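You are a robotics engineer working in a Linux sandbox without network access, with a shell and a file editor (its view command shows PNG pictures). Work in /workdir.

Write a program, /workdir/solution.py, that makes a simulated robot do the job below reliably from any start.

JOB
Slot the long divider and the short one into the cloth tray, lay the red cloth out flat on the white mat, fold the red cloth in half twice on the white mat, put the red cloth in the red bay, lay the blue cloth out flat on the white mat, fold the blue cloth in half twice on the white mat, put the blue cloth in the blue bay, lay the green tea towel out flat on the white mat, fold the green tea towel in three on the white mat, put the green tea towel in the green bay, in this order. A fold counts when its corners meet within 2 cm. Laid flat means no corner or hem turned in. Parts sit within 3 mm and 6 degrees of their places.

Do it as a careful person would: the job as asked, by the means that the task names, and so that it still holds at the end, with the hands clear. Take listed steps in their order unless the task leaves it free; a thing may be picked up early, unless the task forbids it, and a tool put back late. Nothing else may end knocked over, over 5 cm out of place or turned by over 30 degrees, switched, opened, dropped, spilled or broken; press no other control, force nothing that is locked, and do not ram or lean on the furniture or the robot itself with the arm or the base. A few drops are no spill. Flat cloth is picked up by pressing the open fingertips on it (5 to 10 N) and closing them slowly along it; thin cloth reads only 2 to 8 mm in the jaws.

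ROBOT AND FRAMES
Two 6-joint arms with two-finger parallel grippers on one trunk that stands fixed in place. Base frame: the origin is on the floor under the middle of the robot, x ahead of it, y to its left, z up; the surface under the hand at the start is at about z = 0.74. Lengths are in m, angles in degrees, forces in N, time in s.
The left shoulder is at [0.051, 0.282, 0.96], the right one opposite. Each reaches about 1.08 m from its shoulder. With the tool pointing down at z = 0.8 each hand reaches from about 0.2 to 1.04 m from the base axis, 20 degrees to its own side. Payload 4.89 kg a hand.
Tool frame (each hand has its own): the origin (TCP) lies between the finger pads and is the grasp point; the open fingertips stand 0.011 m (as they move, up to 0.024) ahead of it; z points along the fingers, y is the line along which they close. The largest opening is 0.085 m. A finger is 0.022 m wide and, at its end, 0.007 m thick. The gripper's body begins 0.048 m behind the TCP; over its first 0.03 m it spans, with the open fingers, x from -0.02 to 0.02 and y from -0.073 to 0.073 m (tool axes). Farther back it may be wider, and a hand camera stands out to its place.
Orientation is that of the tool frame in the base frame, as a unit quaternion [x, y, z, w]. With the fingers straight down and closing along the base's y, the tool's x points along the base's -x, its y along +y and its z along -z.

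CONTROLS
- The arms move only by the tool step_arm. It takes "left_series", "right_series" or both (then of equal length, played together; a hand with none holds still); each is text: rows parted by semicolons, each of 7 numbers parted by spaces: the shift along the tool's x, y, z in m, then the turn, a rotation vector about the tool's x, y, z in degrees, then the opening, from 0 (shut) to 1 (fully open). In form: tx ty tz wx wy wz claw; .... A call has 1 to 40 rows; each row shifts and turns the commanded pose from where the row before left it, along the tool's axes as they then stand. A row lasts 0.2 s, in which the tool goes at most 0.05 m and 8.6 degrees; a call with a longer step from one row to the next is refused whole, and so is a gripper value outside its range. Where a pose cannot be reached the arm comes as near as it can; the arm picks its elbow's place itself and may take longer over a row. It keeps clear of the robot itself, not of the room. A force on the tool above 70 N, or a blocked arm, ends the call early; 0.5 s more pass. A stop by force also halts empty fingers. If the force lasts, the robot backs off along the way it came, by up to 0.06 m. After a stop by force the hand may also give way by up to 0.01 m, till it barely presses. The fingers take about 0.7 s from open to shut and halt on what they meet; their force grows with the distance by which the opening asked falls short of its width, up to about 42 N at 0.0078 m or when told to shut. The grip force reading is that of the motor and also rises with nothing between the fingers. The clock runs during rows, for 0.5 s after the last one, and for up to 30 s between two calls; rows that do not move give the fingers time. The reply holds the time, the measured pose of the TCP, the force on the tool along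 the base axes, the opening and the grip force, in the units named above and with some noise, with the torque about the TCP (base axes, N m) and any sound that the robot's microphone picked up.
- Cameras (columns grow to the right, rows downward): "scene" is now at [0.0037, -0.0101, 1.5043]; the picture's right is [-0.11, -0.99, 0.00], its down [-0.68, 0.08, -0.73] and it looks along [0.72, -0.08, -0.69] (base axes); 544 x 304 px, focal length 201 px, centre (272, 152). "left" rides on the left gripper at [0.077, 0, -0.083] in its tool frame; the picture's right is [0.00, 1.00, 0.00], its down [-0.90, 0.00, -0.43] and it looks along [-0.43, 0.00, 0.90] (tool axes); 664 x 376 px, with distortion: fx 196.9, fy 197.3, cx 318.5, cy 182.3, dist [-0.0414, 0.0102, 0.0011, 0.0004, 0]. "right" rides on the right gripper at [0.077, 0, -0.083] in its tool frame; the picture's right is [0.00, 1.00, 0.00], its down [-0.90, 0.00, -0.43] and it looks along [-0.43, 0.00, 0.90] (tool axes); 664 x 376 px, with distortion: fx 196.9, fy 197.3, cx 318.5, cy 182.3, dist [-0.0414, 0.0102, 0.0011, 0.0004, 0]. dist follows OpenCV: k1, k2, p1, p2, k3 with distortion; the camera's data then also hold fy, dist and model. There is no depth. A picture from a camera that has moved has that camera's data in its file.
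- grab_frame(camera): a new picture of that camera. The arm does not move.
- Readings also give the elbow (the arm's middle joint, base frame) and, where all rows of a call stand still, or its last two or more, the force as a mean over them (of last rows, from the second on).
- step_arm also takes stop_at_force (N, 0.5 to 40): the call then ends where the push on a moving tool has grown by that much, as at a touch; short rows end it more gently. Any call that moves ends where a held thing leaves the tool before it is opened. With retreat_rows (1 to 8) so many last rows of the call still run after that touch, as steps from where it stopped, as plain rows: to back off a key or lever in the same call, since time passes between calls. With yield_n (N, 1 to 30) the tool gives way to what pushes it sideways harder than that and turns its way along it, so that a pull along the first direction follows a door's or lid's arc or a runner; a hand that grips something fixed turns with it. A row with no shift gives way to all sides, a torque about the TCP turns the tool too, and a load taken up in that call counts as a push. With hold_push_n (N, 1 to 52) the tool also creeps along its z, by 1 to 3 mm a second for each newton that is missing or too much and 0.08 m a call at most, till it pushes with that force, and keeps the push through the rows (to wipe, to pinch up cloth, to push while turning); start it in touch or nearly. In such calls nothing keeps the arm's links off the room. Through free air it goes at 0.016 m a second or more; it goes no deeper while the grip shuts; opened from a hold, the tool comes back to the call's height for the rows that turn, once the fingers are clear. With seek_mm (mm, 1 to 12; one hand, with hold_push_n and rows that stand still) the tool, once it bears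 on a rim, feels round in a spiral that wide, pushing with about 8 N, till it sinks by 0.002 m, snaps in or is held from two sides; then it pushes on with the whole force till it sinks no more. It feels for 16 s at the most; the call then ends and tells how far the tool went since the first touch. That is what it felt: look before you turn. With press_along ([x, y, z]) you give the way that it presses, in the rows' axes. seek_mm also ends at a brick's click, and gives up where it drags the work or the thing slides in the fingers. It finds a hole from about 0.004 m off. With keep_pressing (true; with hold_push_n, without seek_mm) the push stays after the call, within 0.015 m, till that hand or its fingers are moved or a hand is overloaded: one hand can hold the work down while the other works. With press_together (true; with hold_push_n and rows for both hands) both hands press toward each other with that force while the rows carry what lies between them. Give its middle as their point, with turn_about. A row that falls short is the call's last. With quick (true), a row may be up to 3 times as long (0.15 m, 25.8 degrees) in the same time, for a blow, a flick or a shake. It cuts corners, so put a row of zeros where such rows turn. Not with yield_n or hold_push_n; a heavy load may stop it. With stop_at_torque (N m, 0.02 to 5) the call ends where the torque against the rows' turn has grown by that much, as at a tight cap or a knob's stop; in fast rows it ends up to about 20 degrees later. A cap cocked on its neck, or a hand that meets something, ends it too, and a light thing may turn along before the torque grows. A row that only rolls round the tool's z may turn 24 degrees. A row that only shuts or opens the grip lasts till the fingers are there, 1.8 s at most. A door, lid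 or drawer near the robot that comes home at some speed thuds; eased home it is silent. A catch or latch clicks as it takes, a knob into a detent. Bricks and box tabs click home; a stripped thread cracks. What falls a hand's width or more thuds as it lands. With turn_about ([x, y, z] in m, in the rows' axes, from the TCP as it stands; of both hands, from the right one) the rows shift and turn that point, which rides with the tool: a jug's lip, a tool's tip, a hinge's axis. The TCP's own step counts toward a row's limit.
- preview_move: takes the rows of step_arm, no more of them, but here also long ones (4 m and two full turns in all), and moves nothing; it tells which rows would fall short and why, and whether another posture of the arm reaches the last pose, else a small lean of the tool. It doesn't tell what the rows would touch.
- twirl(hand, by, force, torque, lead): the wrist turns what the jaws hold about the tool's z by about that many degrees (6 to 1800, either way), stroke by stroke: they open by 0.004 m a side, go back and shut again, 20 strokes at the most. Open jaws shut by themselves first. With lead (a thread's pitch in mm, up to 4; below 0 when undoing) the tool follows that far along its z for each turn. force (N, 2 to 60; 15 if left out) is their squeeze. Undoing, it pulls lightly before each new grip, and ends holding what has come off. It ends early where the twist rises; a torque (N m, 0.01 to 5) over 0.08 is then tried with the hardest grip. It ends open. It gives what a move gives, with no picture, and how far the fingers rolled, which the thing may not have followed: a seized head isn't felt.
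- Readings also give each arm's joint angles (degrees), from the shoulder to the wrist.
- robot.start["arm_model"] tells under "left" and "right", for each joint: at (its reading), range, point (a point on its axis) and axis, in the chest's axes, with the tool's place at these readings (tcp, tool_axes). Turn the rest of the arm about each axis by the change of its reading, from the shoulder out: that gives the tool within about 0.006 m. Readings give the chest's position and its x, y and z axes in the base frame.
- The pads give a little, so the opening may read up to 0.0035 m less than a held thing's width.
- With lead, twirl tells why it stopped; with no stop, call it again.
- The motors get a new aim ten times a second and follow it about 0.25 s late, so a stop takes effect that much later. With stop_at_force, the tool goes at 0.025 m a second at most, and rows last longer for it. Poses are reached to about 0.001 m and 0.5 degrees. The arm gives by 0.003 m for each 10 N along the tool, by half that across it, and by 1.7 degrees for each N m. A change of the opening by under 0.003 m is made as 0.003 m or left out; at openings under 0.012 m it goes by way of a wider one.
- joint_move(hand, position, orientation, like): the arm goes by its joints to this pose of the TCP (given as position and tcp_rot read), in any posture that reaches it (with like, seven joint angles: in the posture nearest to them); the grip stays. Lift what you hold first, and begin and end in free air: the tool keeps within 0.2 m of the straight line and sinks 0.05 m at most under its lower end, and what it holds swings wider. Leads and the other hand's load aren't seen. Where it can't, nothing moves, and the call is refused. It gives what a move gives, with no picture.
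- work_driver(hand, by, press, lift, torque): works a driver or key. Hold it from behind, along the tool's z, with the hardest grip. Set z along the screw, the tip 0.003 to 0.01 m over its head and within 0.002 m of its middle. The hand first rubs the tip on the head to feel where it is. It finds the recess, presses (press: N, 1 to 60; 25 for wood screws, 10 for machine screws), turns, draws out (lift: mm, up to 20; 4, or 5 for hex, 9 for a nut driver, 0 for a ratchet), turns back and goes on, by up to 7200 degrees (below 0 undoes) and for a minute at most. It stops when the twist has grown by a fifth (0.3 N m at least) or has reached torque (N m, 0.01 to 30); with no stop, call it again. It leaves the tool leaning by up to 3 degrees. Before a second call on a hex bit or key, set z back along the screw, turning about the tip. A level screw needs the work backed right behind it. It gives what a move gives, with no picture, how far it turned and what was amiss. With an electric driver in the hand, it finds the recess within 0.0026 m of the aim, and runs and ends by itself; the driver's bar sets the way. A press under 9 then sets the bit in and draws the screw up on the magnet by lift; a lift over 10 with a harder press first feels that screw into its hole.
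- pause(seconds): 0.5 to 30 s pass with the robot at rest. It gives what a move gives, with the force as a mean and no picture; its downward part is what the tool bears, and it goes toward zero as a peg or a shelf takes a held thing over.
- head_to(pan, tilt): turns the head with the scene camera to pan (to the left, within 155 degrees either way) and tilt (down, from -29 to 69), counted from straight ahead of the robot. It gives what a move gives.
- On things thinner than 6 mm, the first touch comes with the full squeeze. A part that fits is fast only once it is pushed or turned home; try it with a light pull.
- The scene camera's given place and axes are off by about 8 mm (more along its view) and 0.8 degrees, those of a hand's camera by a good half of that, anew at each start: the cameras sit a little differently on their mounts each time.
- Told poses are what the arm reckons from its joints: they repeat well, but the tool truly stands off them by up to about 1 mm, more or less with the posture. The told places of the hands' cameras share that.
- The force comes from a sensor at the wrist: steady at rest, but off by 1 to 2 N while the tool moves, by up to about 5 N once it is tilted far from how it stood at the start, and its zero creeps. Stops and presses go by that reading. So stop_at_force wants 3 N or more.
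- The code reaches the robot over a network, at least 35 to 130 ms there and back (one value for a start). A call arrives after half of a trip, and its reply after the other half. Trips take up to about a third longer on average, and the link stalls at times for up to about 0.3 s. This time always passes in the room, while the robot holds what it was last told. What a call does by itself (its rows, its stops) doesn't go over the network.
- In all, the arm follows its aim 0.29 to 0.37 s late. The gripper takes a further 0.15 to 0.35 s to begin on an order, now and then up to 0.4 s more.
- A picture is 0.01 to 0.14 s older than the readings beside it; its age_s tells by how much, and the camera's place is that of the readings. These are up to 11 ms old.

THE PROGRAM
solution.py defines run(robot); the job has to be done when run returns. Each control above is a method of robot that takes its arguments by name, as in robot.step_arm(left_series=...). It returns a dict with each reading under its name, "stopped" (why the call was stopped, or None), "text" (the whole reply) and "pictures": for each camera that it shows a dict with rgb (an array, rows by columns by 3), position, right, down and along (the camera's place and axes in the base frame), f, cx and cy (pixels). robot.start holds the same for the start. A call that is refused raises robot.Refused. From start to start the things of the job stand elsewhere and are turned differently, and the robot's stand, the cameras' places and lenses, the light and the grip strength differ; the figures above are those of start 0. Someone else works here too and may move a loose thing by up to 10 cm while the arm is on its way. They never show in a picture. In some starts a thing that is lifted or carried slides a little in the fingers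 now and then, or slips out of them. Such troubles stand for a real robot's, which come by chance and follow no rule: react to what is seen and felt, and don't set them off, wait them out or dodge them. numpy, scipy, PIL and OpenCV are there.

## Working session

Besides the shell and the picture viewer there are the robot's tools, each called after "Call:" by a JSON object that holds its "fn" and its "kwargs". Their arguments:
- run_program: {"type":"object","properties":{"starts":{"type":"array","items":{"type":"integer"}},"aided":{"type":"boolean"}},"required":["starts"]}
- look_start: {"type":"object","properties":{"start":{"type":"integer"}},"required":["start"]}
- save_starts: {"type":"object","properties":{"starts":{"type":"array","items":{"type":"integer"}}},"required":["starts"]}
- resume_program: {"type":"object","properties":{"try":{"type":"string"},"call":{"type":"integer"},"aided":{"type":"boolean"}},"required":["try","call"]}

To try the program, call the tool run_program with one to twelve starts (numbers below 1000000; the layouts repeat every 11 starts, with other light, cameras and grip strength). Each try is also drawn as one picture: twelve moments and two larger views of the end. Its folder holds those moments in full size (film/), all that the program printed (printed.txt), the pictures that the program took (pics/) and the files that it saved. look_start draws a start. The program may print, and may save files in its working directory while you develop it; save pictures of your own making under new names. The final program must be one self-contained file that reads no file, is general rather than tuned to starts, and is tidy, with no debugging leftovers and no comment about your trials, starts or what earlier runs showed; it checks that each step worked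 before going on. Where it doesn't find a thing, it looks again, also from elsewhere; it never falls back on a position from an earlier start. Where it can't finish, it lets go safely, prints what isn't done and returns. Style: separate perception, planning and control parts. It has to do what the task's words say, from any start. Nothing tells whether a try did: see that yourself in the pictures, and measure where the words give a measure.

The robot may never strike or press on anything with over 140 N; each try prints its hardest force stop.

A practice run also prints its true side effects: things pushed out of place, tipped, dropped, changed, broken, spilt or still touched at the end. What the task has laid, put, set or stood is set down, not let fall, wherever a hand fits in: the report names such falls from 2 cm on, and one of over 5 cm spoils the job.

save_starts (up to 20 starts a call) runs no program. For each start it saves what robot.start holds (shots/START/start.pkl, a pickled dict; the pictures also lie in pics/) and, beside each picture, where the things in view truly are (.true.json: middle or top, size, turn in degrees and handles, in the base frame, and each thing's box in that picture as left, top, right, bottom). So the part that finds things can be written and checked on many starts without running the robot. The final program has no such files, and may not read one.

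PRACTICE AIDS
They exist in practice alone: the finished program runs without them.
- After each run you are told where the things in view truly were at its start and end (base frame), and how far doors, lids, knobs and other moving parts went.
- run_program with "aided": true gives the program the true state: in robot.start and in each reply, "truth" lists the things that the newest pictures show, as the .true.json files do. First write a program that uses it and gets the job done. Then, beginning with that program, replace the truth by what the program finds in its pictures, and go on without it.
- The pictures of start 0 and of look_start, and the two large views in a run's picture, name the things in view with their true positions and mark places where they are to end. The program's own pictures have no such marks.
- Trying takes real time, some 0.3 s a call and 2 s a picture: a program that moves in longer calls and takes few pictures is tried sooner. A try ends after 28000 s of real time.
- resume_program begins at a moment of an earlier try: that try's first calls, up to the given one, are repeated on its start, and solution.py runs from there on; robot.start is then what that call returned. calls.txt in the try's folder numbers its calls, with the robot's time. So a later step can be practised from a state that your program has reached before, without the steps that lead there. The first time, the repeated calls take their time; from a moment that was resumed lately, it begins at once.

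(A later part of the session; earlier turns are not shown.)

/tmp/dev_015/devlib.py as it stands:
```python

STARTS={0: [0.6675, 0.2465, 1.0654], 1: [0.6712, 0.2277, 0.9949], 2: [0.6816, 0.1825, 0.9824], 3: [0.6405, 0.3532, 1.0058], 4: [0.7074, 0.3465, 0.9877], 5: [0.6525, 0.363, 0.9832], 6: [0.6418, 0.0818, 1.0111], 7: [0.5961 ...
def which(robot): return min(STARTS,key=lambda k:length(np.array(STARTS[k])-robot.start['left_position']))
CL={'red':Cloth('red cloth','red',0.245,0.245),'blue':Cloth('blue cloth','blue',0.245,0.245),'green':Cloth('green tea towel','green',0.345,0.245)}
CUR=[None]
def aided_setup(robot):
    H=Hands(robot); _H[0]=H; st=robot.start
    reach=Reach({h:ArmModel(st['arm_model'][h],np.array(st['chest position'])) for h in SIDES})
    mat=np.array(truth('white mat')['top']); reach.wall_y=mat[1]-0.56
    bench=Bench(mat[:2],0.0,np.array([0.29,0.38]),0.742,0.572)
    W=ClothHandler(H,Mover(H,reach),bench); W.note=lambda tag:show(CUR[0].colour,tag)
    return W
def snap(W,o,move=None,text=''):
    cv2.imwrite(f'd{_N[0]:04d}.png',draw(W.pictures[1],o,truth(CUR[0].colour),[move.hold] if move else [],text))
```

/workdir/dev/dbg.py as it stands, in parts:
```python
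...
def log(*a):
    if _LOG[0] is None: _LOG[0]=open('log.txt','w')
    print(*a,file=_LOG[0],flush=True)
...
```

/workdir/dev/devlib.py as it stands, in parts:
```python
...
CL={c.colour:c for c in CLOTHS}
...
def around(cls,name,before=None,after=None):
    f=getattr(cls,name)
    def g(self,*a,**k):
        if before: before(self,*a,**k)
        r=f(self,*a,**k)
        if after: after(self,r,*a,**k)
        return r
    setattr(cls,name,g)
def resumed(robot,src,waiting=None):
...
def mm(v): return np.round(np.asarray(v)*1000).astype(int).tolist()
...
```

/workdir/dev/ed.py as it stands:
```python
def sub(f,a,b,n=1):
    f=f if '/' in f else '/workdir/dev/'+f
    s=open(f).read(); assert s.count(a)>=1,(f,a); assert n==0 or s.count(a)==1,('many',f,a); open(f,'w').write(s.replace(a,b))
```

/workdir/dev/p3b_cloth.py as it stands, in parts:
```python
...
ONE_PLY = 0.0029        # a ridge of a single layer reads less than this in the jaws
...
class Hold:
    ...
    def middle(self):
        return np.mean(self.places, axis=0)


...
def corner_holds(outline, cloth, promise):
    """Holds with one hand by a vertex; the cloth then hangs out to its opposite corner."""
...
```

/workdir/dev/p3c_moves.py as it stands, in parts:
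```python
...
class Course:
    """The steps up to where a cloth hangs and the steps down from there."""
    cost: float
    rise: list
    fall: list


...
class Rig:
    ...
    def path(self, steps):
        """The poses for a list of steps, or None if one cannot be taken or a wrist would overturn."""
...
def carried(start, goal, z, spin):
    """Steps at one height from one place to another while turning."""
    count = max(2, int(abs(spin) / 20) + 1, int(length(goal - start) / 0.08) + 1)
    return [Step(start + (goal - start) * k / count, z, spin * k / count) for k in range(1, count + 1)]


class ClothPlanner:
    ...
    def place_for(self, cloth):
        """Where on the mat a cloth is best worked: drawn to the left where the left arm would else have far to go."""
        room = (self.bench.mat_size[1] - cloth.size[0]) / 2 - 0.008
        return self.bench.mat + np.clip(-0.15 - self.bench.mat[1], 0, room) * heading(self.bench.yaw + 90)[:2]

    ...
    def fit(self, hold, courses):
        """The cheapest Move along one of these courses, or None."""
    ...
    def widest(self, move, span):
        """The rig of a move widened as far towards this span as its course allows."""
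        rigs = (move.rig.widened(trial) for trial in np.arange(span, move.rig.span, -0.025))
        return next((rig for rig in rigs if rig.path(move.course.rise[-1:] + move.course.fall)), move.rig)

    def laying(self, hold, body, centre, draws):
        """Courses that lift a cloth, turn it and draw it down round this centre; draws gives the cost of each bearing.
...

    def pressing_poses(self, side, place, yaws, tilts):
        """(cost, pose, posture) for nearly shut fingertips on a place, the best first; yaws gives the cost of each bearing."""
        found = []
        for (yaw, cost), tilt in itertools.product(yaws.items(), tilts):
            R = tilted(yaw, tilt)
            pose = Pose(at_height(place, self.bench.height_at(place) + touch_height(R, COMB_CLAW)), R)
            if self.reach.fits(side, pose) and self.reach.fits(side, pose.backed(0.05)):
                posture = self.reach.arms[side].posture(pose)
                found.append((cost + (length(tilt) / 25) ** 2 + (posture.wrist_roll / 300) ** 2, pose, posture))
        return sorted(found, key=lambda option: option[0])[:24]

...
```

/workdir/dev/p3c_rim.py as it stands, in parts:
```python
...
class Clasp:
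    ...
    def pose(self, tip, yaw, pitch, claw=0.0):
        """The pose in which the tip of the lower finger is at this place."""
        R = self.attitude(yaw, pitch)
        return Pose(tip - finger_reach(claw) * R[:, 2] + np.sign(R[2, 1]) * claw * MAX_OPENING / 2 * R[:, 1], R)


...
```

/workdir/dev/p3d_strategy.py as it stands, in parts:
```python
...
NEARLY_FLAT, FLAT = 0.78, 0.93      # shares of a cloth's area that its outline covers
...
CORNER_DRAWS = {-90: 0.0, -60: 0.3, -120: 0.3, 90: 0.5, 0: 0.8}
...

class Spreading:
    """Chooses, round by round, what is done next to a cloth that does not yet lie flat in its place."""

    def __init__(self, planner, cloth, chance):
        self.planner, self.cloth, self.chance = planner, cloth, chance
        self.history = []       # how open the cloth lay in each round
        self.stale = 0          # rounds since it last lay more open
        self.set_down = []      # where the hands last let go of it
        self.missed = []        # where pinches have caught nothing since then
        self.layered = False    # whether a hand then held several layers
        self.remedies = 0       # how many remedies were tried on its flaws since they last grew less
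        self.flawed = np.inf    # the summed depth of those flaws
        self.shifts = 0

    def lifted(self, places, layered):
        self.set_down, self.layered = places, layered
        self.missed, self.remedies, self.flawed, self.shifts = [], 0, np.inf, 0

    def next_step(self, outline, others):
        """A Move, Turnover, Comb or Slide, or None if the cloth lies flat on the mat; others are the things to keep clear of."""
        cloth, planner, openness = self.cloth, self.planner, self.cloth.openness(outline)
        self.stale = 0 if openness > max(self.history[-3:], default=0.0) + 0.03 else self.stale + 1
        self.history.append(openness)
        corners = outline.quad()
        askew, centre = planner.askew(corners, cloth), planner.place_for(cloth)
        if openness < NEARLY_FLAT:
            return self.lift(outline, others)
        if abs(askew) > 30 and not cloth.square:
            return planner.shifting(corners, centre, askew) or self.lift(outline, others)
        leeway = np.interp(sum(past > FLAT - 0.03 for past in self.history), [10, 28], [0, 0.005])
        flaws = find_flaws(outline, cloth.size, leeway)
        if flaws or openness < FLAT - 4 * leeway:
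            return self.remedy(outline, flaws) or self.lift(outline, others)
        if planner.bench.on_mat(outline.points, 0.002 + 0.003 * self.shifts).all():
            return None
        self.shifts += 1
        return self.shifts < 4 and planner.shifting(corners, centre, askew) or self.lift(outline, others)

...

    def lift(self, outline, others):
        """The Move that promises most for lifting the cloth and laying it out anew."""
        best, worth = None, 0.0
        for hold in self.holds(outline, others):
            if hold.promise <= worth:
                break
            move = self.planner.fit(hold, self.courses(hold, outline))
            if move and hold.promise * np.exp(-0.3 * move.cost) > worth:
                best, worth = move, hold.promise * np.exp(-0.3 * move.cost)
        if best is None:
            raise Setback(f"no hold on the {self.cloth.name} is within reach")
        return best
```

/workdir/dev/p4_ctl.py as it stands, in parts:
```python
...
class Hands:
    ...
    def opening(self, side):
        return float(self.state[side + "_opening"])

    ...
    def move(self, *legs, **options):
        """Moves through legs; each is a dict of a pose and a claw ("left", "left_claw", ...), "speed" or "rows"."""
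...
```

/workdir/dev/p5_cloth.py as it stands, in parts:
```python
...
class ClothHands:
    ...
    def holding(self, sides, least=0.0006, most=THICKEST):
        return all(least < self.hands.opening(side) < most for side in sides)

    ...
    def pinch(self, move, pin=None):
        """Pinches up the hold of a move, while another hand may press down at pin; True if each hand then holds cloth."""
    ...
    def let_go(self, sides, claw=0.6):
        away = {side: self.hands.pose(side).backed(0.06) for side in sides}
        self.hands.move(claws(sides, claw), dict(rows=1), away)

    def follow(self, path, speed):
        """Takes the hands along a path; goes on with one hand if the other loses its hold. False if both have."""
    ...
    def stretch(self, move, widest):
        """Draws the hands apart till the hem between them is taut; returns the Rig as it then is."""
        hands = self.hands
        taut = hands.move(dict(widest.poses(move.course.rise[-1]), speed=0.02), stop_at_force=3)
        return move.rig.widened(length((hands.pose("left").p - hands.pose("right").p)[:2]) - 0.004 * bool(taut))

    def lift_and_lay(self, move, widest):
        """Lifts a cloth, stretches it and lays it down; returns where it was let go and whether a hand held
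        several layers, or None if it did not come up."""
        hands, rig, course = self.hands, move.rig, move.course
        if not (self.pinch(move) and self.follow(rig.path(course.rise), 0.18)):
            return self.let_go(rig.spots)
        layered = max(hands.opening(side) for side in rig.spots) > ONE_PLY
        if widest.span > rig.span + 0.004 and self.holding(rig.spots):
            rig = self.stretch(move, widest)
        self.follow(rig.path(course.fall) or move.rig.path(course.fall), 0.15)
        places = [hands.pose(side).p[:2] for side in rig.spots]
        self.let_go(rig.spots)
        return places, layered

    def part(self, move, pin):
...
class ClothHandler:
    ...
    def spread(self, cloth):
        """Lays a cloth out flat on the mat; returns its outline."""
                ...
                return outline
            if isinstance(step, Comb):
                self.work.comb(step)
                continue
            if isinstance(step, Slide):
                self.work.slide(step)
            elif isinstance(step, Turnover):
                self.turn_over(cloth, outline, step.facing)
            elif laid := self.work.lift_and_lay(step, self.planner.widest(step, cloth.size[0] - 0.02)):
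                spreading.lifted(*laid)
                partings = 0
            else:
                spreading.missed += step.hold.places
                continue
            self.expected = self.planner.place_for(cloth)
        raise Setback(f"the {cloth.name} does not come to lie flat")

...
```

```bash
cd /workdir; grep -nE "PLAN|LOST|STOP|stop" runs/048_start25/log.txt | sed -n 1,200p | cut -c1-190 | tail -70; cat dev/p4_ctl.py
```

```text
294:  PLAN edge {'r': (10, 3)} end {'r': (array([ 0.648, -0.345,  0.783]), 30, 0)}
313:  PLAN lift c 0.98 d90 s12 cost 0.54 span 0 pitch [0] {'A': 1, 'B': 0, 'C': 1, 'D': 1} stale 0 [] 0.1s
326:  PLAN lift h 0.17 d-180 s28 cost 1.11 span 168 pitch [0, 0] {'A': 1, 'B': 0, 'C': 1, 'D': 1} stale 0 [] 0.2s
332:[253] step_arm  5s t=574.7 l:[0.775 0.021 1.015] o=0.0028 F=[0.0, -2.2, 0.0] r:[ 0.705 -0.147  1.015] o=0.0024 F=[1.0, 0.5, -0.1] stopped in row 5 (left hand): the force on the tool chan
340:  PLAN lift h 0.80 d0 s-87 cost 0.51 span 161 pitch [10, 10] {'A': 1, 'B': 0, 'C': 1, 'D': 1} stale 0 [] 0.4s
346:[263] step_arm  4s t=600.3 l:[ 0.618 -0.081  1.017] o=0.0032 F=[3.2, -0.1, 0.1] r:[ 0.788 -0.092  1.017] o=0.0024 F=[-1.0, -1.0, 0.7] stopped in row 4 (right hand): the force on the tool
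354:  PLAN lift h 0.82 d0 s-91 cost 0.46 span 208 pitch [0, 10] {'A': 1, 'B': 0, 'C': 1, 'D': 1} stale 0 [] 0.5s
359:[272] step_arm  7s t=625.3 l:[ 0.639 -0.02   0.91 ] o=0.0 F=[0.1, -0.1, 0.1] r:[ 0.847 -0.016  0.909] o=0.0 F=[0.9, -1.2, -0.2] stopped in row 6 (left hand): the held thing left the tool
360:    LOST {'r': 0.0, 'l': 0.0}
366:  PLAN lift hdeep 0.74 d0 s-0 cost 0.07 span 164 pitch [0, 0] {'A': 1, 'B': 0, 'C': 1, 'D': 1} stale 1 [] 0.4s
372:[281] step_arm  9s t=644.4 l:[0.795 0.035 0.967] o=0.0 F=[0.8, 0.0, -1.3] r:[ 0.797 -0.127  0.966] o=0.0032 F=[0.1, -0.6, -1.0] stopped in row 8 (left hand): the held thing left the tool
374:    LOST {'r': 3.6, 'l': 0.0}
376:    LOST {'r': 3.2, 'l': 0.0}
382:  PLAN lift h 1.03 d0 s76 cost 0.92 span 188 pitch [20, 20] {'A': 1, 'B': 0, 'C': 1, 'D': 1} stale 2 [] 0.5s
387:[291] step_arm  12s t=671.9 l:[ 0.815 -0.13   1.016] o=0.0044 F=[-1.9, 0.5, -4.3] r:[ 0.633 -0.183  1.016] o=0.0 F=[0.0, -0.5, -0.5] stopped in row 10 (right hand): the held thing left t
389:    LOST {'r': 0.0, 'l': 4.4}
391:    LOST {'r': 0.0, 'l': 4.0}
397:  PLAN lift htop 1.05 d0 s-69 cost 0.5 span 133 pitch [10, 10] {'A': 1, 'B': 0, 'C': 1, 'D': 1} stale 3 [] 0.3s
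402:[301] step_arm  11s t=699.5 l:[0.683 0.047 0.985] o=0.0 F=[0.8, 0.1, 0.0] r:[ 0.793 -0.023  0.975] o=0.002 F=[-4.9, -3.5, -8.5] stopped in row 7 (left hand): the held thing left the tool
404:    LOST {'r': 2.4, 'l': 0.0}
406:    LOST {'r': 2.0, 'l': 0.0}
412:  PLAN lift h 0.76 d0 s-62 cost 0.18 span 203 pitch [0, 0] {'A': 1, 'B': 0, 'C': 1, 'D': 1} stale 4 [] 0.2s
417:[311] step_arm  7s t=723.2 l:[ 0.678 -0.085  0.877] o=0.0 F=[0.8, -0.1, -0.3] r:[ 0.858 -0.179  0.878] o=0.004 F=[-0.2, 0.0, 0.3] stopped in row 5 (left hand): the held thing left the to
419:    LOST {'r': 3.2, 'l': 0.0}
421:    LOST {'r': 3.2, 'l': 0.0}
427:  PLAN lift c 0.74 d-90 s20 cost 0.04 span 0 pitch [0] {'A': 1, 'B': 0, 'C': 1, 'D': 1} stale 5 [] 0.2s
433:[322] step_arm  11s t=752.1 r:[ 0.724 -0.18   1.043] o=0.0 F=[0.6, -0.6, -0.1] stopped in row 10 (right hand): the held thing left the tool; the commanded pose is now the measured one 
434:    LOST {'r': 0.0}
440:  PLAN lift h 0.14 d0 s-42 cost 0.26 span 140 pitch [0, 10] {'A': 1, 'B': 0, 'C': 1, 'D': 1} stale 6 [] 0.6s
446:[331] step_arm  16s t=774.4 l:[ 0.679 -0.129  0.99 ] o=0.0 F=[0.9, -0.3, -0.2] r:[ 0.774 -0.227  0.986] o=0.0024 F=[-1.5, 1.9, -5.6] stopped in row 10 (left hand): the held thing left th
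448:    LOST {'r': 2.4, 'l': 0.0}
450:    LOST {'r': 2.4, 'l': 0.0}
456:  PLAN lift h 0.16 d0 s-82 cost 0.47 span 148 pitch [10, 10] {'A': 1, 'B': 0, 'C': 1, 'D': 1} stale 0 [] 0.4s
463:[343] step_arm  14s t=802.9 l:[ 0.663 -0.133  0.91 ] o=0.0 F=[1.0, 0.4, 0.0] r:[ 0.805 -0.161  0.907] o=0.0036 F=[-2.4, 0.6, -4.0] stopped in row 7 (left hand): the held thing left the t
465:    LOST {'r': 3.2, 'l': 0.0}
466:[345] step_arm  14s t=807.5 l:[ 0.54  -0.03   1.019] o=0.0 F=[0.6, -0.6, 0.0] r:[ 0.578 -0.175  1.026] o=0.0 F=[0.4, -0.5, -0.2] stopped in row 11 (right hand): the held thing left the t
467:    LOST {'r': 0.0, 'l': 0.0}
473:  PLAN lift h 0.28 d0 s-77 cost 0.44 span 159 pitch [10, 10] {'A': 1, 'B': 0, 'C': 1, 'D': 1} stale 1 [] 0.3s
482:[357] step_arm  9s t=831.4 l:[ 0.577 -0.106  0.943] o=0.0028 F=[1.2, 0.1, -0.7] r:[ 0.73  -0.15   0.942] o=0.0 F=[0.5, -0.4, -0.6] stopped in row 8 (right hand): the held thing left the 
484:    LOST {'r': 0.0, 'l': 2.8}
486:    LOST {'r': 0.0, 'l': 1.6}
492:  PLAN lift c 0.80 d-90 s-79 cost 0.28 span 0 pitch [0] {'A': 1, 'B': 0, 'C': 1, 'D': 1} stale 2 [] 0.3s
498:[368] step_arm  8s t=859.8 r:[ 0.685 -0.063  0.925] o=0.0 F=[0.2, -1.2, -0.6] stopped in row 6 (right hand): the held thing left the tool; the commanded pose is now the measured one 
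499:    LOST {'r': 0.0}
505:  PLAN lift h 0.79 d0 s-80 cost 0.37 span 168 pitch [0, 10] {'A': 1, 'B': 0, 'C': 1, 'D': 1} stale 3 [] 0.3s
510:[376] step_arm  14s t=876.2 l:[0.646 0.004 0.989] o=0.0 F=[0.5, 0.0, 0.2] r:[ 0.812 -0.022  0.998] o=0.0032 F=[-1.7, -1.1, -3.0] stopped in row 10 (left hand): the force on the tool pass
512:    LOST {'r': 3.2, 'l': 0.0}
514:    LOST {'r': 3.2, 'l': 0.0}
520:  PLAN lift htop 0.89 d0 s73 cost 1.13 span 194 pitch [20, 20] {'A': 1, 'B': 0, 'C': 1, 'D': 1} stale 4 [] 0.4s
530:  PLAN lift hdeep 0.24 d0 s72 cost 1.57 span 207 pitch [10, 20] {'A': 1, 'B': 0, 'C': 1, 'D': 1} stale 5 [] 0.4s
537:[395] step_arm  12s t=919.3 l:[ 0.849 -0.141  0.983] o=0.0032 F=[0.6, 0.4, -0.8] r:[ 0.651 -0.204  0.973] o=0.0 F=[1.1, -0.4, -0.7] stopped in row 7 (right hand): the force on the tool p
539:    LOST {'r': 0.0, 'l': 3.2}
541:    LOST {'r': 0.0, 'l': 3.2}
547:  PLAN lift h 0.83 d0 s72 cost 0.52 span 127 pitch [10, 10] {'A': 1, 'B': 0, 'C': 1, 'D': 1} stale 6 [] 0.7s
554:[407] step_arm  20s t=952.4 l:[0.786 0.017 1.01 ] o=0.0036 F=[-1.5, -2.3, -5.2] r:[ 0.666 -0.019  1.017] o=0.0 F=[-0.4, -0.7, -0.6] stopped in row 10 (right hand): the held thing left th
556:    LOST {'r': 0.0, 'l': 3.6}
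558:    LOST {'r': 0.0, 'l': 3.6}
564:  PLAN lift htop 1.13 d0 s61 cost 0.26 span 165 pitch [0, 10] {'A': 1, 'B': 0, 'C': 1, 'D': 1} stale 7 [] 0.5s
569:[417] step_arm  8s t=981.0 l:[ 0.831 -0.006  0.835] o=0.0 F=[1.8, 0.8, -4.2] r:[ 0.678 -0.068  0.831] o=0.0 F=[1.5, -2.1, -3.5] stopped in row 4 (left hand): the held thing left the tool
570:    LOST {'r': 0.0, 'l': 0.0}
576:  PLAN lift c 0.29 d90 s-6 cost 0.53 span 0 pitch [0] {'A': 1, 'B': 0, 'C': 1, 'D': 1} stale 8 [] 0.4s
582:[426] step_arm  13s t=1001.0 l:[ 0.73  -0.008  1.069] o=0.0 F=[0.1, 0.3, -0.1] stopped in row 11 (left hand): the held thing left the tool; the commanded pose is now the measured one 
583:    LOST {'l': 0.0}
589:  PLAN lift hdeep 0.60 d0 s30 cost 0.28 span 109 pitch [10, 10] {'A': 1, 'B': 0, 'C': 1, 'D': 1} stale 9 [] 0.2s
594:[434] step_arm  13s t=1020.1 l:[0.771 0.051 0.969] o=0.0 F=[1.0, -0.2, -0.5] r:[ 0.713 -0.044  0.958] o=0.002 F=[0.5, -0.7, -1.4] stopped in row 7 (left hand): the held thing left the to
595:[435] step_arm  6s t=1021.5 l:[0.767 0.052 1.005] o=0.0 F=[0.6, 0.3, 0.3] r:[ 0.709 -0.039  1.003] o=0.0 F=[-0.2, -0.5, 0.6] stopped in row 2 (right hand): the held thing left the tool; 
596:    LOST {'r': 0.0, 'l': 0.0}
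602:  PLAN lift c 1.48 d-90 s-81 cost 0.3 span 0 pitch [0] {'A': 1, 'B': 0, 'C': 1, 'D': 1} stale 10 [] 0.1s
608:[444] step_arm  11s t=1042.0 r:[ 0.761 -0.019  1.051] o=0.0004 F=[0.7, -0.7, -0.1] stopped in row 10 (right hand): the held thing left the tool; the commanded pose is now the measured on
609:    LOST {'r': 0.4}

# ======================================================================================
# Control
# ======================================================================================

ROW_SHIFT, ROW_TURN, ROW_TIME, MAX_ROWS = 0.048, 8.4, 0.2, 40
ARM_STIFFNESS = 3300.0      # N for each m that the tool is pressed down


def claws(sides, claw):
    """The leg of a move that brings the fingers of these hands to an opening."""
    return {side + "_claw": claw for side in sides}


class Hands:
    """The two arms: turns poses into rows, plays them and keeps the newest readings."""

    def __init__(self, robot):
        self.robot = robot
        self.state = dict(robot.start)
        self.claw = {s: min(1.0, self.opening(s) / MAX_OPENING) for s in SIDES}
        self.mount = {s: None for s in SIDES}

    def pose(self, side):
        return Pose(np.array(self.state[side + "_position"], float),
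                    Rotation.from_quat(self.state[side + "_tcp_rot"]).as_matrix())

    def poses(self):
        return {side: self.pose(side) for side in SIDES}

    def opening(self, side):
        return float(self.state[side + "_opening"])

    def force(self, side):
        return np.array(self.state[side + "_force"], float)

    def torque(self, side):
        return np.array(self.state[side + "_ft_torque"], float)

    def call(self, control, **arguments):
        try:
            reply = getattr(self.robot, control)(**arguments)
        except self.robot.Refused as refusal:
            raise Setback(f"the robot refused a move: {refusal}") from None
        self.state.update(reply)
        return reply

    def look(self, camera):
        return Picture(self.call("grab_frame", camera=camera)["pictures"][camera], self.mount.get(camera))

    def wait(self, seconds):
        self.call("pause", seconds=seconds)

    def play(self, tracks, **options):
        """Plays, for each hand, a list of (pose, claw) with one entry a row; returns why it stopped, or None."""
        rows = {}
        for side, track in tracks.items():
            here, rows[side] = self.pose(side), []
            for pose, claw in track:
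                step = here.inverse() @ pose
                spin = Rotation.from_matrix(step.R).as_rotvec(degrees=True)
                rows[side].append(" ".join(f"{v:.5f}" for v in (*step.p, *spin, np.clip(claw, 0, 1))))
                here = pose
        count = len(next(iter(rows.values())))
        for first in range(0, count, MAX_ROWS):
            series = {side + "_series": "; ".join(r[first:first + MAX_ROWS]) for side, r in rows.items()}
            reply = self.call("step_arm", **series, **options)
            for side, track in tracks.items():
                self.claw[side] = track[min(first + MAX_ROWS, count) - 1][1]
            if reply["stopped"]:
                return reply["stopped"]
        return None

    def move(self, *legs, **options):
        """Moves through legs; each is a dict of a pose and a claw ("left", "left_claw", ...), "speed" or "rows"."""
        sides = [s for s in SIDES if any(s in leg or s + "_claw" in leg for leg in legs)]
        here = {s: (self.pose(s), self.claw[s]) for s in sides}
        tracks = {s: [] for s in sides}
        stride = 2.9 if options.get("quick") else 1.0
        for leg in legs:
            goal = {s: (leg.get(s, here[s][0]), leg.get(s + "_claw", here[s][1])) for s in sides}
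            shift = min(ROW_SHIFT * stride, leg.get("speed", 1.0) * ROW_TIME)
            count = max(leg.get("rows", 1), *(int(np.ceil(max(
                length(goal[s][0].p - here[s][0].p) / shift,
                here[s][0].angle_to(goal[s][0]) / (ROW_TURN * stride)))) for s in sides))
            for s in sides:
                (a, claw_a), (b, claw_b) = here[s], goal[s]
                tracks[s] += [(a.towards(b, k / count), claw_a + (claw_b - claw_a) * k / count)
                              for k in range(1, count + 1)]
            here = goal
        return self.play(tracks, **options)

    def nudge(self, steps, **options):
        """Plays, for each hand, rows of (shift in the base frame, claw), counted from the commanded pose."""
        tracks = {}
        for side, rows in steps.items():
            shifts = np.cumsum([shift for shift, _ in rows], axis=0)
            tracks[side] = [(self.pose(side).shifted(shift), claw) for shift, (_, claw) in zip(shifts, rows)]
        return self.play(tracks, **options)
```

```bash
cd /workdir; cat dev/devlib.py; cat dev/dbg.py; cat dev/p3b_cloth.py
```

```text
import os
CL={c.colour:c for c in CLOTHS}
CUR=[CLOTHS[0]]; STAGE=['']; VAR={}; CAP=[1e9]
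RNG=np.random.default_rng(int.from_bytes(os.urandom(4),'little'))
def pick(*a): return a[int(RNG.integers(len(a)))]
class TimeUp(Exception): pass
def around(cls,name,before=None,after=None):
    f=getattr(cls,name)
    def g(self,*a,**k):
        if before: before(self,*a,**k)
        r=f(self,*a,**k)
        if after: after(self,r,*a,**k)
        return r
    setattr(cls,name,g)
def resumed(robot,src,waiting=None):
    import glob
    H=Hands(robot); _H[0]=H; st=robot.start
    reach=Reach({h:ArmModel(st['arm_model'][h],np.array(st['chest position'])) for h in SIDES})
    for s in SIDES: H.mount[s]=Pose(*pickle.load(open(sorted(glob.glob(f'/workdir/runs/{src}/g*_{s}.pkl'))[-1],'rb'))['mount'])
    my=[-.08,-.13,-.18,-.08,-.03,-.08,-.28,-.08,-.03,-.38,-.08][int(src.split('start')[1])%11]
    reach.wall_y=my-0.56; bench=Bench(np.array([0.74,my]),0.0,np.array([0.29,0.38]),0.742,0.572); M=Mover(H,reach)
    W=ClothHandler(H,M,bench,Tray(M,bench))
    if waiting: W.waiting=[CL[c] for c in waiting]
    return W
_SEEN=[None,None]
def picture(W,o,text,marks=(),lines=(),half=0.22):
    g=Grid(o.centre,half,0.001); pic=W.pictures[-1]; im=pic.sample(pic.rgb,g.points(0.745)); im=(255*(np.clip(im,0,255)/255)**0.75).astype(np.uint8)[...,::-1].copy()
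    P=lambda q:tuple(int(v) for v in g.to_pixels(q)); t=truth(CUR[0].name)
    cv2.polylines(im,[g.to_pixels(o.points).astype(np.int32)],True,(0,255,255),1)
    if t:
        for q in t['own_corners']: cv2.circle(im,P(q),3,(0,255,0),-1)
    for q in marks: cv2.circle(im,P(q),9,(255,200,0),2)
    for a,b in lines: cv2.arrowedLine(im,P(a),P(b),(255,255,255),2,tipLength=0.15)
    text=f"{_N[0]} {t['lies_open'] if t else ''}/{CUR[0].openness(o):.2f} {text}"
    cv2.putText(im,text,(3,im.shape[0]-8),0,0.75,(0,0,0),4); cv2.putText(im,text,(3,im.shape[0]-8),0,0.75,(255,255,255),2)
    cv2.imwrite(f'd{_N[0]:04d}.png',im)
def mm(v): return np.round(np.asarray(v)*1000).astype(int).tolist()
def gaps():
    t=truth(CUR[0].name)
    if not t: return ''
    c=np.array(t['own_corners']); return f"true {mm(side_lengths(c))} z {mm(c[:,2]-0.742)} top {mm(t['top_z']-0.742)}"
def _found(W,o,cloth,layers=1):
    _SEEN[:]=[W,o]; CUR[0]=cloth; t=truth(cloth.name); ev('view',colour=cloth.colour,area=cloth.openness(o),points=o.points[::3],stage=STAGE[0],var=dict(VAR),layers=layers)
    log('  VIEW',cloth.colour,t and t['lies_open'],f'{cloth.openness(o):.2f}','at',mm(o.centre-W.bench.mat),'box',mm(side_lengths(long_side_first(o.box()))[:2]),'n',mm(sum(sorted(length(c-o.nearest(c)) for c in o.box())[2:])),round(wrap(long_bearing(o.box()),180)),gaps(),f'T{time.time()-_T0:.0f}')
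    picture(W,o,'')
    if layers>1 and cloth.square: corners_log(o,f'L{layers}')
    elif layers>1: towel_log(o,'L3')
    if time.time()-_T0>CAP[0]: raise TimeUp
around(ClothHandler,'find',after=_found)
_tp=[0]
def sspin(s):
    ps=[next(iter(q.values())) for q in s.path]; return sum(wrap(bearing(b.R[:,0])-bearing(a.R[:,0])) for a,b in zip(ps,ps[1:]))
def _planned(S,step,o,others):
    W=_SEEN[0]; fl=find_flaws(o,S.cloth.size) if S.history[-1]>NEARLY_FLAT else []; ft=[(f.kind[0],round(bearing(f.outward)),mm(f.depth)) for f in fl]; dt=f'{time.process_time()-_tp[0]:.1f}s'
    if isinstance(step,Move):
        h=step.hold; sp=step.course.fall[-1].spin; dr=round(bearing(step.course.fall[-1].middle-step.course.fall[-2].middle)); flip=abs(wrap(bearing(h.outward)+sp-dr))>90
        pn={0.015:'',0.03:'top',0.028:'deep',0.026:''}[h.pinch.inset]
        text=f"{h.kind[0]}{pn} {h.promise:.2f} d{dr}{'F'*int(flip)} s{sp:.0f}"; picture(W,o,text,h.places)
        ev('plan',what='lift',kind=h.kind,places=h.places,pinch=pn,draw=dr,spin=sp,flip=flip,var=dict(VAR),flaws=ft,colour=S.cloth.colour)
        log('  PLAN lift',text,'cost',round(step.cost,2),'span',mm(step.rig.span),'pitch',[round(length(yaw_and_tilt(p.R)[1])) for p in step.rig.spots.values()],VAR,'stale',S.stale,ft,dt)
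    elif isinstance(step,Comb):
        a=step.spots[step.sweeper].p; picture(W,o,'comb',[step.spots[other_side(step.sweeper)].p],[(a,a+step.stroke)])
        ev('plan',what='comb',flaws=ft,dir=round(bearing(step.stroke)),colour=S.cloth.colour); log('  PLAN comb',round(bearing(step.stroke)),ft,dt)
    elif isinstance(step,Slide):
        ps=[next(iter(q.values())) for q in step.path]; spin=sspin(step)
        what='overhang' if min(p.p[0] for p in ps[1:])<min(ps[-1].p[0],ps[0].p[0])-0.03 else 'shift'
        picture(W,o,f'{what} {spin:.0f}',[p.p for p in step.path[0].values()]); ev('plan',what=what,flaws=ft,spin=spin,colour=S.cloth.colour); log('  PLAN',what,round(spin),ft,dt)
    elif isinstance(step,Turnover):
        picture(W,o,'over',[o.centre+0.1*step.facing]); ev('plan',what='over',flaws=ft,facing=step.facing,colour=S.cloth.colour); log('  PLAN over',round(bearing(step.facing)),ft,dt)
    else: picture(W,o,'FLAT'); ev('flat',colour=S.cloth.colour); log('  FLAT',S.cloth.colour,len(S.history),ft)
around(Spreading,'next_step',lambda *a:_tp.__setitem__(0,time.process_time()),_planned)
def _pinched(K,ok,move,pin=None):
    ev('pinch',ok=ok,kind=move.hold.kind); log('    pinch',move.hold.kind,{s[0]:round(K.hands.opening(s)*1000,1) for s in move.rig.spots},'' if ok else 'MISSED')
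around(ClothHands,'pinch',after=_pinched)
around(ClothHands,'stretch',after=lambda K,rig,move,widest:log('    stretch',mm([move.rig.span,rig.span,widest.span]),{s[0]:round(K.hands.opening(s)*1000,1) for s in SIDES}))
around(ClothHands,'follow',after=lambda K,r,path,speed:(r and K.holding(path[0])) or log('    LOST',{s[0]:round(K.hands.opening(s)*1000,1) for s in path[0]}))
def _course(tag):
    def f(K,move,pin=None):
        W,o=_SEEN; last=move.course.fall[-1]
        log('  PLAN',tag if not pin else 'part',move.hold.kind,list(move.rig.spots),'cost',round(move.cost,2),'pitch',[round(length(yaw_and_tilt(p.R)[1])) for p in move.rig.spots.values()],'end',last.middle,round(last.spin))
        ev('plan',what=tag if not pin else 'part',colour=CUR[0].colour)
        if tag=='fold' or pin: picture(W,o,tag if not pin else 'part',list(move.hold.places)+[p.p for p in (pin or {}).values()],[(move.hold.middle,last.middle)])
    return f
around(ClothHands,'part',_course('part'))
def corners_log(o,tag):
    t=truth(CUR[0].name)
    if not t or not o: return
    c=np.array(t['own_corners']); d=c[:,None]-c[None]; D2=np.linalg.norm(d[...,:2],axis=2); D3=np.linalg.norm(d,axis=2); q=o.box(); s=''
    for p in c:
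        j=np.argmin(np.linalg.norm(q-p[:2],axis=1)); u=unit(q[(j+1)%4]-q[j]); v=unit(q[j-1]-q[j])
        if abs(u[0])<0.7: u,v=v,u
        s+=f' [{(p[:2]-q[j])@u*1000:.0f} {(p[:2]-q[j])@v*1000:.0f} z{1000*(p[2]-0.742):.0f}]'
    m=D2<0.11; log('  RES',tag,CUR[0].colour,_N[0],'max2',mm(D2[m].max()),'max3',mm(D3[m].max()),s,'box',mm(side_lengths(long_side_first(q))[:2]))
def towel_log(o,tag):
    t=truth(CUR[0].name)
    if not t or not o: return
    c=np.array(t['own_corners']); q=long_side_first(o.box()); s=''
    for p in c:
        j=np.argmin(np.linalg.norm(q-p[:2],axis=1)); u=unit(q[(j+1)%4]-q[j]); v=unit(q[j-1]-q[j])
        if j%2==0: u,v=v,u
        s+=f' [{(p[:2]-q[j])@u*1000:.0f} {(p[:2]-q[j])@v*1000:.0f} z{1000*(p[2]-0.742):.0f}]'
    log('  RES',tag,'green',_N[0],'sides',mm(side_lengths(c[:,:2])),s,'box',mm(side_lengths(q)[:2]))
_HELD=[None]
def _holding(K,r,sides,*a):
    if _HELD[0]=='armed': _HELD[0]=[round(K.hands.opening(s)*1000,1) for s in sides]
around(ClothHands,'holding',after=_holding)
def _scoop(K,ok,move,layers,*a):
    log('  SCOOP',layers,_HELD[0],'ok' if ok else 'MISSED'); ev('scoop',ok=ok,layers=layers,held=_HELD[0],colour=CUR[0].colour,rows=len(move.course),var=dict(VAR),stage=STAGE[0])
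def _scoop0(K,move,layers,*a):
    _HELD[0]='armed'
    log('  PLAN edge',{s[0]:(round(float(np.degrees(np.arcsin(-p.R[2,2])))),round(bearing(p.R[:,2]))) for s,p in move.scoop[-1].items()},'end',{s[0]:(p.p,round(float(np.degrees(np.arccos(-p.R[2,2])))),round(bearing(p.R[:,2]))) for s,p in move.landing[-1].items()})
around(ClothHands,'scoop',_scoop0,_scoop)
around(ClothHands,'slide',lambda K,s:log('  PLAN slide',list(s.path[0]),round(sspin(s)),mm(s.end)))
def _bay(W,o,cloth):
    ev('bay',colour=cloth.colour,var=dict(VAR)); b=W.tray.bay(cloth.colour); t=truth('cloth tray')
    if o: picture(W,o,'bay'); log('  BAY',cloth.colour,lies_in_bay(o,cloth,b,W.leeway),'at',mm(o.centre-b.p[:2]),'box',mm(side_lengths(long_side_first(o.box()))[:2]),round(wrap(long_bearing(o.box()),90)),f'area {o.area/np.prod(cloth.folded.size):.2f}',gaps(),'tray err',t and mm(W.tray.pose.p[:2]-t['centre'][:2]))
    else: log('  BAY none')
    (corners_log if cloth.square else towel_log)(o,'bay')
around(ClothHandler,'look_into_bay',after=_bay)
def _sb(self,*a): Exception.__init__(self,*a); log('  SETBACK',*a)
Setback.__init__=_sb
def _drift(W,d,cloth,corners,layers):
    t=truth(cloth.name); s=''
    if t:
        c=np.array(t['own_corners'])[:,:2]; s=[mm(c[np.argmin(np.linalg.norm(c-corners[k],axis=1))]-corners[k]) for k in(3,2)]
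    log('  DRIFT',mm(d),'true',s); ev('drift',colour=cloth.colour,d=d,corners=corners,stage=STAGE[0])
around(ClothHandler,'drifts',after=_drift)
around(EdgePlanner,'following',after=lambda E,m,move,d:log('  FOLLOW',[mm(m.landing[-1][s].p-move.landing[-1][s].p)[:2] for s in SIDES]))
around(ClothHandler,'present',lambda W,c,o,sh,facing,*a:log('  PRESENT',round(bearing(facing)),a),lambda W,r,*a:log('  PRESENTED',None if r is None else mm(r-[W.bench.edge_x,W.bench.mat[1]])))
around(ClothHandler,'put_away',after=lambda W,r,c:log('  DONE',c.colour,W.rounds,f'T{time.time()-_T0:.0f}'))
around(DividerHandler,'slot',after=lambda P,r,D:log('  DONE',D.name,truth(D.name) and (truth(D.name)['centre'],truth(D.name)['yaw']),f'T{time.time()-_T0:.0f}'))
def _stage(name):
    def f(W,cloth,outline=None,shape=None,*a,**k):
        STAGE[0]=name+(str(cloth.folds.index(a[0])+1) if name=='fold' else str(shape.layers) if name=='smooth' else '')
    return f
for _n,_t in(('spread','spread'),('fold_once','fold'),('stow','stow')): around(ClothHandler,_n,_stage(_t))
_run0=run
def run(robot):
    try: _run0(robot)
    except Exception: log(traceback.format_exc())
    log('real',time.time()-_T0)

# ---- development only ----
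import time, pickle, traceback
np.set_printoptions(precision=3,suppress=True,linewidth=200)
_LOG=[None]; _N=[0]; _T0=time.time(); _H=[None]
def log(*a):
    if _LOG[0] is None: _LOG[0]=open('log.txt','w')
    print(*a,file=_LOG[0],flush=True)
_call0=Hands.call
_ARMS={}
def _gap(H):
    if not _ARMS: _ARMS.update({h:ArmModel(H.robot.start['arm_model'][h],np.array(H.robot.start['chest position'])) for h in SIDES})
    a,b=(_ARMS[h].posture(H.pose(h)) for h in SIDES); d=np.linalg.norm(a.balls[:,None]-b.balls[None],axis=2)-a.radii[:,None]-b.radii[None]
    return f"GAP {d.min():.3f} {tuple(int(i) for i in np.unravel_index(d.argmin(),d.shape))}" if d.min()<0.04 else ''
_EV=[None]
def ev(name_,**k):
    if _EV[0] is None: _EV[0]=open('events.pkl','wb')
    pickle.dump(dict(k,ev=name_,n=_N[0],poses={h:(p.p,p.R) for h,p in _H[0].poses().items()},open={h:_H[0].opening(h) for h in SIDES},truth=_H[0].state.get('truth')),_EV[0]); _EV[0].flush()
def _call(self,control,**k):
    _H[0]=self
    t=time.time(); c=self.state['clock']; r=_call0(self,control,**k); _N[0]+=1
    s=self.state
    extra=[l for l in r['text'].split('\n') if not l.startswith(('clock','left_','right_','chest','head','left joints','right joints','taken','hardest','stops so'))]
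    log(f"[{_N[0]}] {control} {k.get('camera','')} {time.time()-t:.0f}s t={s['clock']}",
        *[f"{h[0]}:{np.array(s[h+'_position'])} o={s[h+'_opening']} F={s[h+'_force']}" for h in SIDES if h+'_series' in k],' | '.join(extra)[:230],_gap(self))
    if control=='grab_frame':
        d=dict(r['pictures'][k['camera']]); rgb=d.pop('rgb')
        cv2.imwrite(f"g{_N[0]:04d}_{k['camera']}.png",rgb[...,::-1])
        m=self.mount.get(k['camera'])
        pickle.dump(dict(cam=d,truth=r.get('truth'),mount=None if m is None else (m.p,m.R),state={a:b for a,b in s.items() if a.startswith(SIDES)}),open(f"g{_N[0]:04d}_{k['camera']}.pkl",'wb'))
    return r
Hands.call=_call
def truth(name):
    for t in _H[0].state.get('truth') or []:
        if t['name'].startswith(name) and 'bay' not in t['name'].replace(name,'') and 'gun' not in t['name']: return t
def show(name,tag=''):
    t=truth(name); ev(tag,colour=name)
    if t is None: return
    c=np.array(t['own_corners']); log('    *',tag,name,'open',t['lies_open'],c.tolist(),'sides',np.linalg.norm(c-np.roll(c,-1,0),axis=1),'top',t['top_z'])
    return c


# --- Holds on cloth ------------------------------------------------------------------

LAYER = 0.001           # the thickness of one layer of cloth
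ONE_PLY = 0.0029        # a ridge of a single layer reads less than this in the jaws


@dataclass
class Shape:
    """How a cloth lies: its size (long, short), the layers at its thinner end, and by how much it may stand over that size."""
    size: tuple
    layers: int
    over: float
    lopsided: bool = False      # whether its other end is thicker

    @property
    def jut(self):
        """How far its thinner end can stand out over the table's edge before it droops."""
        return (0.018, 0.022, 0.027, 0.028)[self.layers - 1]

    def fits(self, outline, leeway=0.0):
        return lies_as(outline, self.size, self.over + leeway)


@dataclass
class Fold:
    """The end of a cloth that faces this bearing, if any is given, is laid over till so much stays bare, and gives it this shape."""
    facing: float | None
    bare: float
    shape: Shape


@dataclass
class Cloth:
    name: str
    colour: str
    size: tuple
    folds: tuple

    @property
    def flat(self):
        return Shape(self.size, 1, 0.02)

    @property
    def folded(self):
        return self.folds[-1].shape

    @property
    def square(self):
        return self.size[0] == self.size[1]

    def openness(self, outline):
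        return outline.area / (self.size[0] * self.size[1])


HALVED_TWICE = (Fold(None, 0.005, Shape((0.245, 0.1225), 2, 0.008)), Fold(-90, 0.007, Shape((0.1225, 0.1225), 4, 0.009)))
IN_THREE = (Fold(90, 0.125, Shape((0.245, 0.23), 1, 0.014, True)), Fold(0, 0.005, Shape((0.245, 0.115), 3, 0.014)))
CLOTHS = (Cloth("red cloth", "red", (0.245, 0.245), HALVED_TWICE), Cloth("blue cloth", "blue", (0.245, 0.245), HALVED_TWICE),
          Cloth("green tea towel", "green", (0.345, 0.245), IN_THREE))


@dataclass
class Pinch:
    """How cloth is pinched up: how far inside its edge, from what opening, sliding how far inwards, pressing how hard."""
    inset: float
    claw: float
    slide: float
    press: float


HEM_PINCH = Pinch(0.015, 0.45, 0.015, 7.0)
TOP_PINCH = Pinch(0.03, 0.3, 0.0, 2.5)          # takes only the upper of two layers
DEEP_PINCH = Pinch(0.028, 0.55, 0.0, 8.0)
CORNER_PINCH = Pinch(0.026, 0.45, 0.0, 6.0)
STACK_PINCH = Pinch(0.032, 0.5, 0.0, 10.0)


@dataclass
class Hold:
    """One or two places by which to lift a cloth, so that it hangs by drop and can be drawn down towards outward."""
    kind: str
    places: tuple
    outward: np.ndarray
    drop: float
    pinch: Pinch
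    promise: float = 1.0

    @property
    def ridge(self):
        return self.outward if self.kind == "corner" else left_of(self.outward)

    @property
    def middle(self):
        return np.mean(self.places, axis=0)


def edge_hold(outline, first, last, cloth, pinch):
    """The Hold by both ends of a stretch of the outline, promising by how straight that is; None if it cannot be a hem."""
    edge = outline.stretch(first, last)
    span, inward = length(edge[-1] - edge[0]), left_of(unit(edge[-1] - edge[0]))
    depths = (edge - edge[0]) @ inward
    if span < 0.12 or len(edge) * 0.001 > 1.35 * span or abs(depths).max() > 0.045:
        return None
    places = []
    for run in (edge[14:60], edge[:-14][::-1][:46]):
        roomy = outline.covers(run + (pinch.inset + 0.02) * inward)
        places.append(run[np.argmax(roomy) if roomy.any() else -1] + pinch.inset * inward)
    drop = cloth.size[span > cloth.size[1] + 0.015] - pinch.inset
    return Hold("hem", tuple(places), -inward, drop, pinch, np.interp(-depths.min(), [0.01, 0.04], [1, 0.15]))


def hem_holds(outline, cloth, pinch):
    """Holds by two vertices that may be neighbouring corners, or by one and a place along its hem."""
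    def like_hem(span, hem):
        return np.interp(span / hem, [0.5, 0.8, 0.98, 1.05], [0.25, 1, 1, 0.03])

    vertices, (long, short), holds = outline.vertices(), cloth.size, []
    for a, b in itertools.permutations(vertices, 2):
        hold, span = edge_hold(outline, a.index, b.index, cloth, pinch), length(b.at - a.at)
        if hold:
            fits = max(0.8 * like_hem(span, short), like_hem(span, long) * (cloth.square or span > short + 0.005))
            hold.promise *= a.likeness * b.likeness * fits
            holds.append(hold)
    for vertex, ends in itertools.product(vertices, ((0, 185), (-185, 0))):
        hold = edge_hold(outline, vertex.index + ends[0], vertex.index + ends[1], cloth, pinch)
        if hold:
            hold.promise *= 0.2 * vertex.likeness
            holds.append(hold)
    return holds


def corner_holds(outline, cloth, promise):
    """Holds with one hand by a vertex; the cloth then hangs out to its opposite corner."""
    cells, holds = outline.inner(0.001), []
    for vertex in outline.vertices():
        outward = unit(vertex.at - cells[np.linalg.norm(cells - vertex.at, axis=1) < 0.04].mean(axis=0))
        holds.append(Hold("corner", (vertex.at - CORNER_PINCH.inset * outward,), outward, np.hypot(*cloth.size) - 0.03,
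                          CORNER_PINCH, promise * vertex.likeness))
    return holds


def end_to_fold(outline):
    """The way in which that hem of a flat square faces whose opposite hem lies out best; little turning is preferred."""
    box = near_side_first(outline.box())
    worth = np.roll(side_lengths(outline.tips(box)), 2) - [0.0, 0.004, 0.005, 0.004]
    return -left_of(unit(np.roll(box, -1, axis=0) - box)[np.argmax(worth)])


def lies_in_bay(outline, cloth, bay, leeway):
    """Whether a cloth lies folded between the walls of its bay."""
    x, y, _ = abs(bay.inverse() @ np.c_[outline.points, np.zeros(len(outline.points))]).max(axis=0)
    return x < TRAY_HALF / 2 + 0.004 and y < TRAY_HALF / (1 + cloth.square) + 0.004 and cloth.folded.fits(outline, leeway + 0.006)
```

```bash
cd /workdir; cat dev/p0_head.py; cat > /tmp/e1.py <<'EOF'
exec(open('/workdir/dev/ed.py').read())
sub('p3c_moves.py','''    """The steps up to where a cloth hangs and the steps down from there."""
    cost: float
    rise: list
    fall: list
''','''    """The steps up to where a cloth hangs, at what speed they are taken, and the steps down from there."""
    cost: float
    rise: list
    fall: list
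    speed: float = 0.18
''')
sub('p3c_moves.py','''    def pressing_poses(self, side, place, yaws, tilts):''','''    def tugging(self, hold, body, centre, draws):
        """Courses that first drag a cloth level off the table's edge, which frees it where it is caught in the mat."""
        for far in (0.27, 0.21, 0.15):
            off = np.array([self.bench.edge_x - far, hold.middle[1]])
            drag = carried(hold.middle, off, self.bench.mat_z + 0.008, 0.0)
            for course in self.laying(replace(hold, places=(off,)), body, centre, draws):
                yield Course(course.cost + 10 * (0.27 - far), drag + course.rise, course.fall, 0.08)

    def pressing_poses(self, side, place, yaws, tilts):''')
sub('p3d_strategy.py','''        self.layered = False    # whether a hand then held several layers
''','''        self.layered = False    # whether a hand then held several layers
        self.snags = 0          # lifts in a row in which it was pulled out of a hand
''')
sub('p3d_strategy.py','''    def lifted(self, places, layered):
        self.set_down, self.layered = places, layered
        self.missed, self.remedies, self.flawed, self.shifts = [], 0, np.inf, 0
''','''    def lifted(self, move, outcome):
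        self.snags = self.snags + 1 if outcome.snagged else 0
        if outcome.set_down:
            self.set_down, self.layered = outcome.set_down, outcome.layered
            self.missed, self.remedies, self.flawed, self.shifts = [], 0, np.inf, 0
        else:
            self.missed += move.hold.places
''')
sub('p3d_strategy.py','''        if openness < NEARLY_FLAT:
            return self.lift(outline, others)
''','''        if self.snags % 3 == 2:
            return self.tug(outline) or self.lift(outline, others)
        if openness < NEARLY_FLAT:
            return self.lift(outline, others)
''')
sub('p3d_strategy.py','''    def lift(self, outline, others):''','''    def tug(self, outline):
        """The Move that frees a cloth by the vertex nearest to the robot and lays it out anew, or None."""
        planner, centre = self.planner, self.planner.place_for(self.cloth)
        holds = sorted(corner_holds(outline, self.cloth, 1.0), key=lambda hold: hold.middle[0])
        return next(filter(None, (planner.fit(hold, list(planner.tugging(hold, outline.centre, centre, CORNER_DRAWS)))
                                  for hold in holds)), None)

    def lift(self, outline, others):''')
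sub('p3d_strategy.py','''class Spreading:''','''@dataclass
class Outcome:
    """What came of a lift: whether the cloth was pulled out of a hand, where it was let go, and whether a hand held several layers."""
    snagged: bool = False
    set_down: tuple = ()
    layered: bool = False


class Spreading:''')
sub('p5_cloth.py','''        """Lifts a cloth, stretches it and lays it down; returns where it was let go and whether a hand held
        several layers, or None if it did not come up."""
        hands, rig, course = self.hands, move.rig, move.course
        if not (self.pinch(move) and self.follow(rig.path(course.rise), 0.18)):
            return self.let_go(rig.spots)
        layered = max(hands.opening(side) for side in rig.spots) > ONE_PLY
        if widest.span > rig.span + 0.004 and self.holding(rig.spots):
            rig = self.stretch(move, widest)
        self.follow(rig.path(course.fall) or move.rig.path(course.fall), 0.15)
        places = [hands.pose(side).p[:2] for side in rig.spots]
        self.let_go(rig.spots)
        return places, layered
''','''        """Lifts a cloth, stretches it and lays it down; returns the Outcome."""
        hands, rig, course = self.hands, move.rig, move.course
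        pinched, outcome = self.pinch(move), Outcome()
        if pinched and self.follow(rig.path(course.rise), course.speed):
            outcome.layered = max(hands.opening(side) for side in rig.spots) > ONE_PLY
            if widest.span > rig.span + 0.004 and self.holding(rig.spots):
                rig = self.stretch(move, widest)
            self.follow(rig.path(course.fall) or move.rig.path(course.fall), 0.15)
            outcome.set_down = tuple(hands.pose(side).p[:2] for side in rig.spots)
        outcome.snagged = pinched and not self.holding(rig.spots)
        self.let_go(rig.spots)
        return outcome
''')
sub('p5_cloth.py','''            elif laid := self.work.lift_and_lay(step, self.planner.widest(step, cloth.size[0] - 0.02)):
                spreading.lifted(*laid)
                partings = 0
            else:
                spreading.missed += step.hold.places
                continue
            self.expected''','''            else:
                outcome = self.work.lift_and_lay(step, self.planner.widest(step, cloth.size[0] - 0.02))
                spreading.lifted(step, outcome)
                if not outcome.set_down:
                    continue
                partings = 0
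            self.expected''')
EOF
python /tmp/e1.py; grep -n "replace" dev/p*.py | head; cat dev/xc.py dev/build.sh
```

```text
"""Slots two dividers into a tray, then spreads, folds and stows three cloths with a two-armed robot.

The file has five parts: geometry, perception, planning, control and the job itself.
Lengths are in metres and angles in degrees, in the robot's base frame.
"""
import itertools
from dataclasses import dataclass, replace

import cv2
import numpy as np
from scipy import ndimage, optimize
from scipy.spatial.transform import Rotation

SIDES = ("left", "right")
UP = np.array([0.0, 0.0, 1.0])
MAX_OPENING = 0.085
CAMERA_PLACE = np.array([0.077, 0.0, -0.083])       # a hand's camera in its tool frame


class Setback(Exception):
    """A step did not work; it may be tried again."""


class Impasse(Setback):
    """A step cannot be done, and trying again would only do harm."""

dev/p0_head.py:7:from dataclasses import dataclass, replace
dev/p3c_moves.py:191:            for course in self.laying(replace(hold, places=(off,)), body, centre, draws):
dev/p3c_rim.py:130:                return replace(move, landing=ending[:2], slip=ending[2:])
CAP[0]=4300
#!/bin/bash
# usage: build.sh [extra files]; the parts first, then the extras
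cd /workdir; cat dev/p[0-9]*.py "$@" > solution.py; python3 -m py_compile solution.py && wc -l solution.py
```

```bash
cd /workdir; cat > /tmp/e2.py <<'EOF'
exec(open('/workdir/dev/ed.py').read())
sub('p3d_strategy.py','''        if self.snags % 3 == 2:
            return self.tug(outline) or self.lift(outline, others)
''','')
sub('p3d_strategy.py','''        best, worth = None, 0.0
        for hold in self.holds(outline, others):''','''        if self.snags % 3 == 2 and (move := self.tug(outline)):
            return move
        best, worth = None, 0.0
        for hold in self.holds(outline, others):''')
EOF
python /tmp/e2.py
cat >> dev/devlib.py <<'EOF'
around(Spreading,'tug',after=lambda S,m,o:log('  TUG',m and (m.hold.places,list(m.rig.spots),[mm(s.middle) for s in m.course.rise])))
EOF
cat > dev/x29.py <<'EOF'
CAP[0]=420
def run(robot):
    W=resumed(robot,'048_start25',['blue','green']); C=CL['blue']; W.expected=W.bench.mat
    try: W.spread(C)
    except Exception: log(traceback.format_exc())
    log('real',time.time()-_T0)
EOF
dev/build.sh dev/dbg.py dev/devlib.py dev/x29.py
```

```text
3064 solution.py
```

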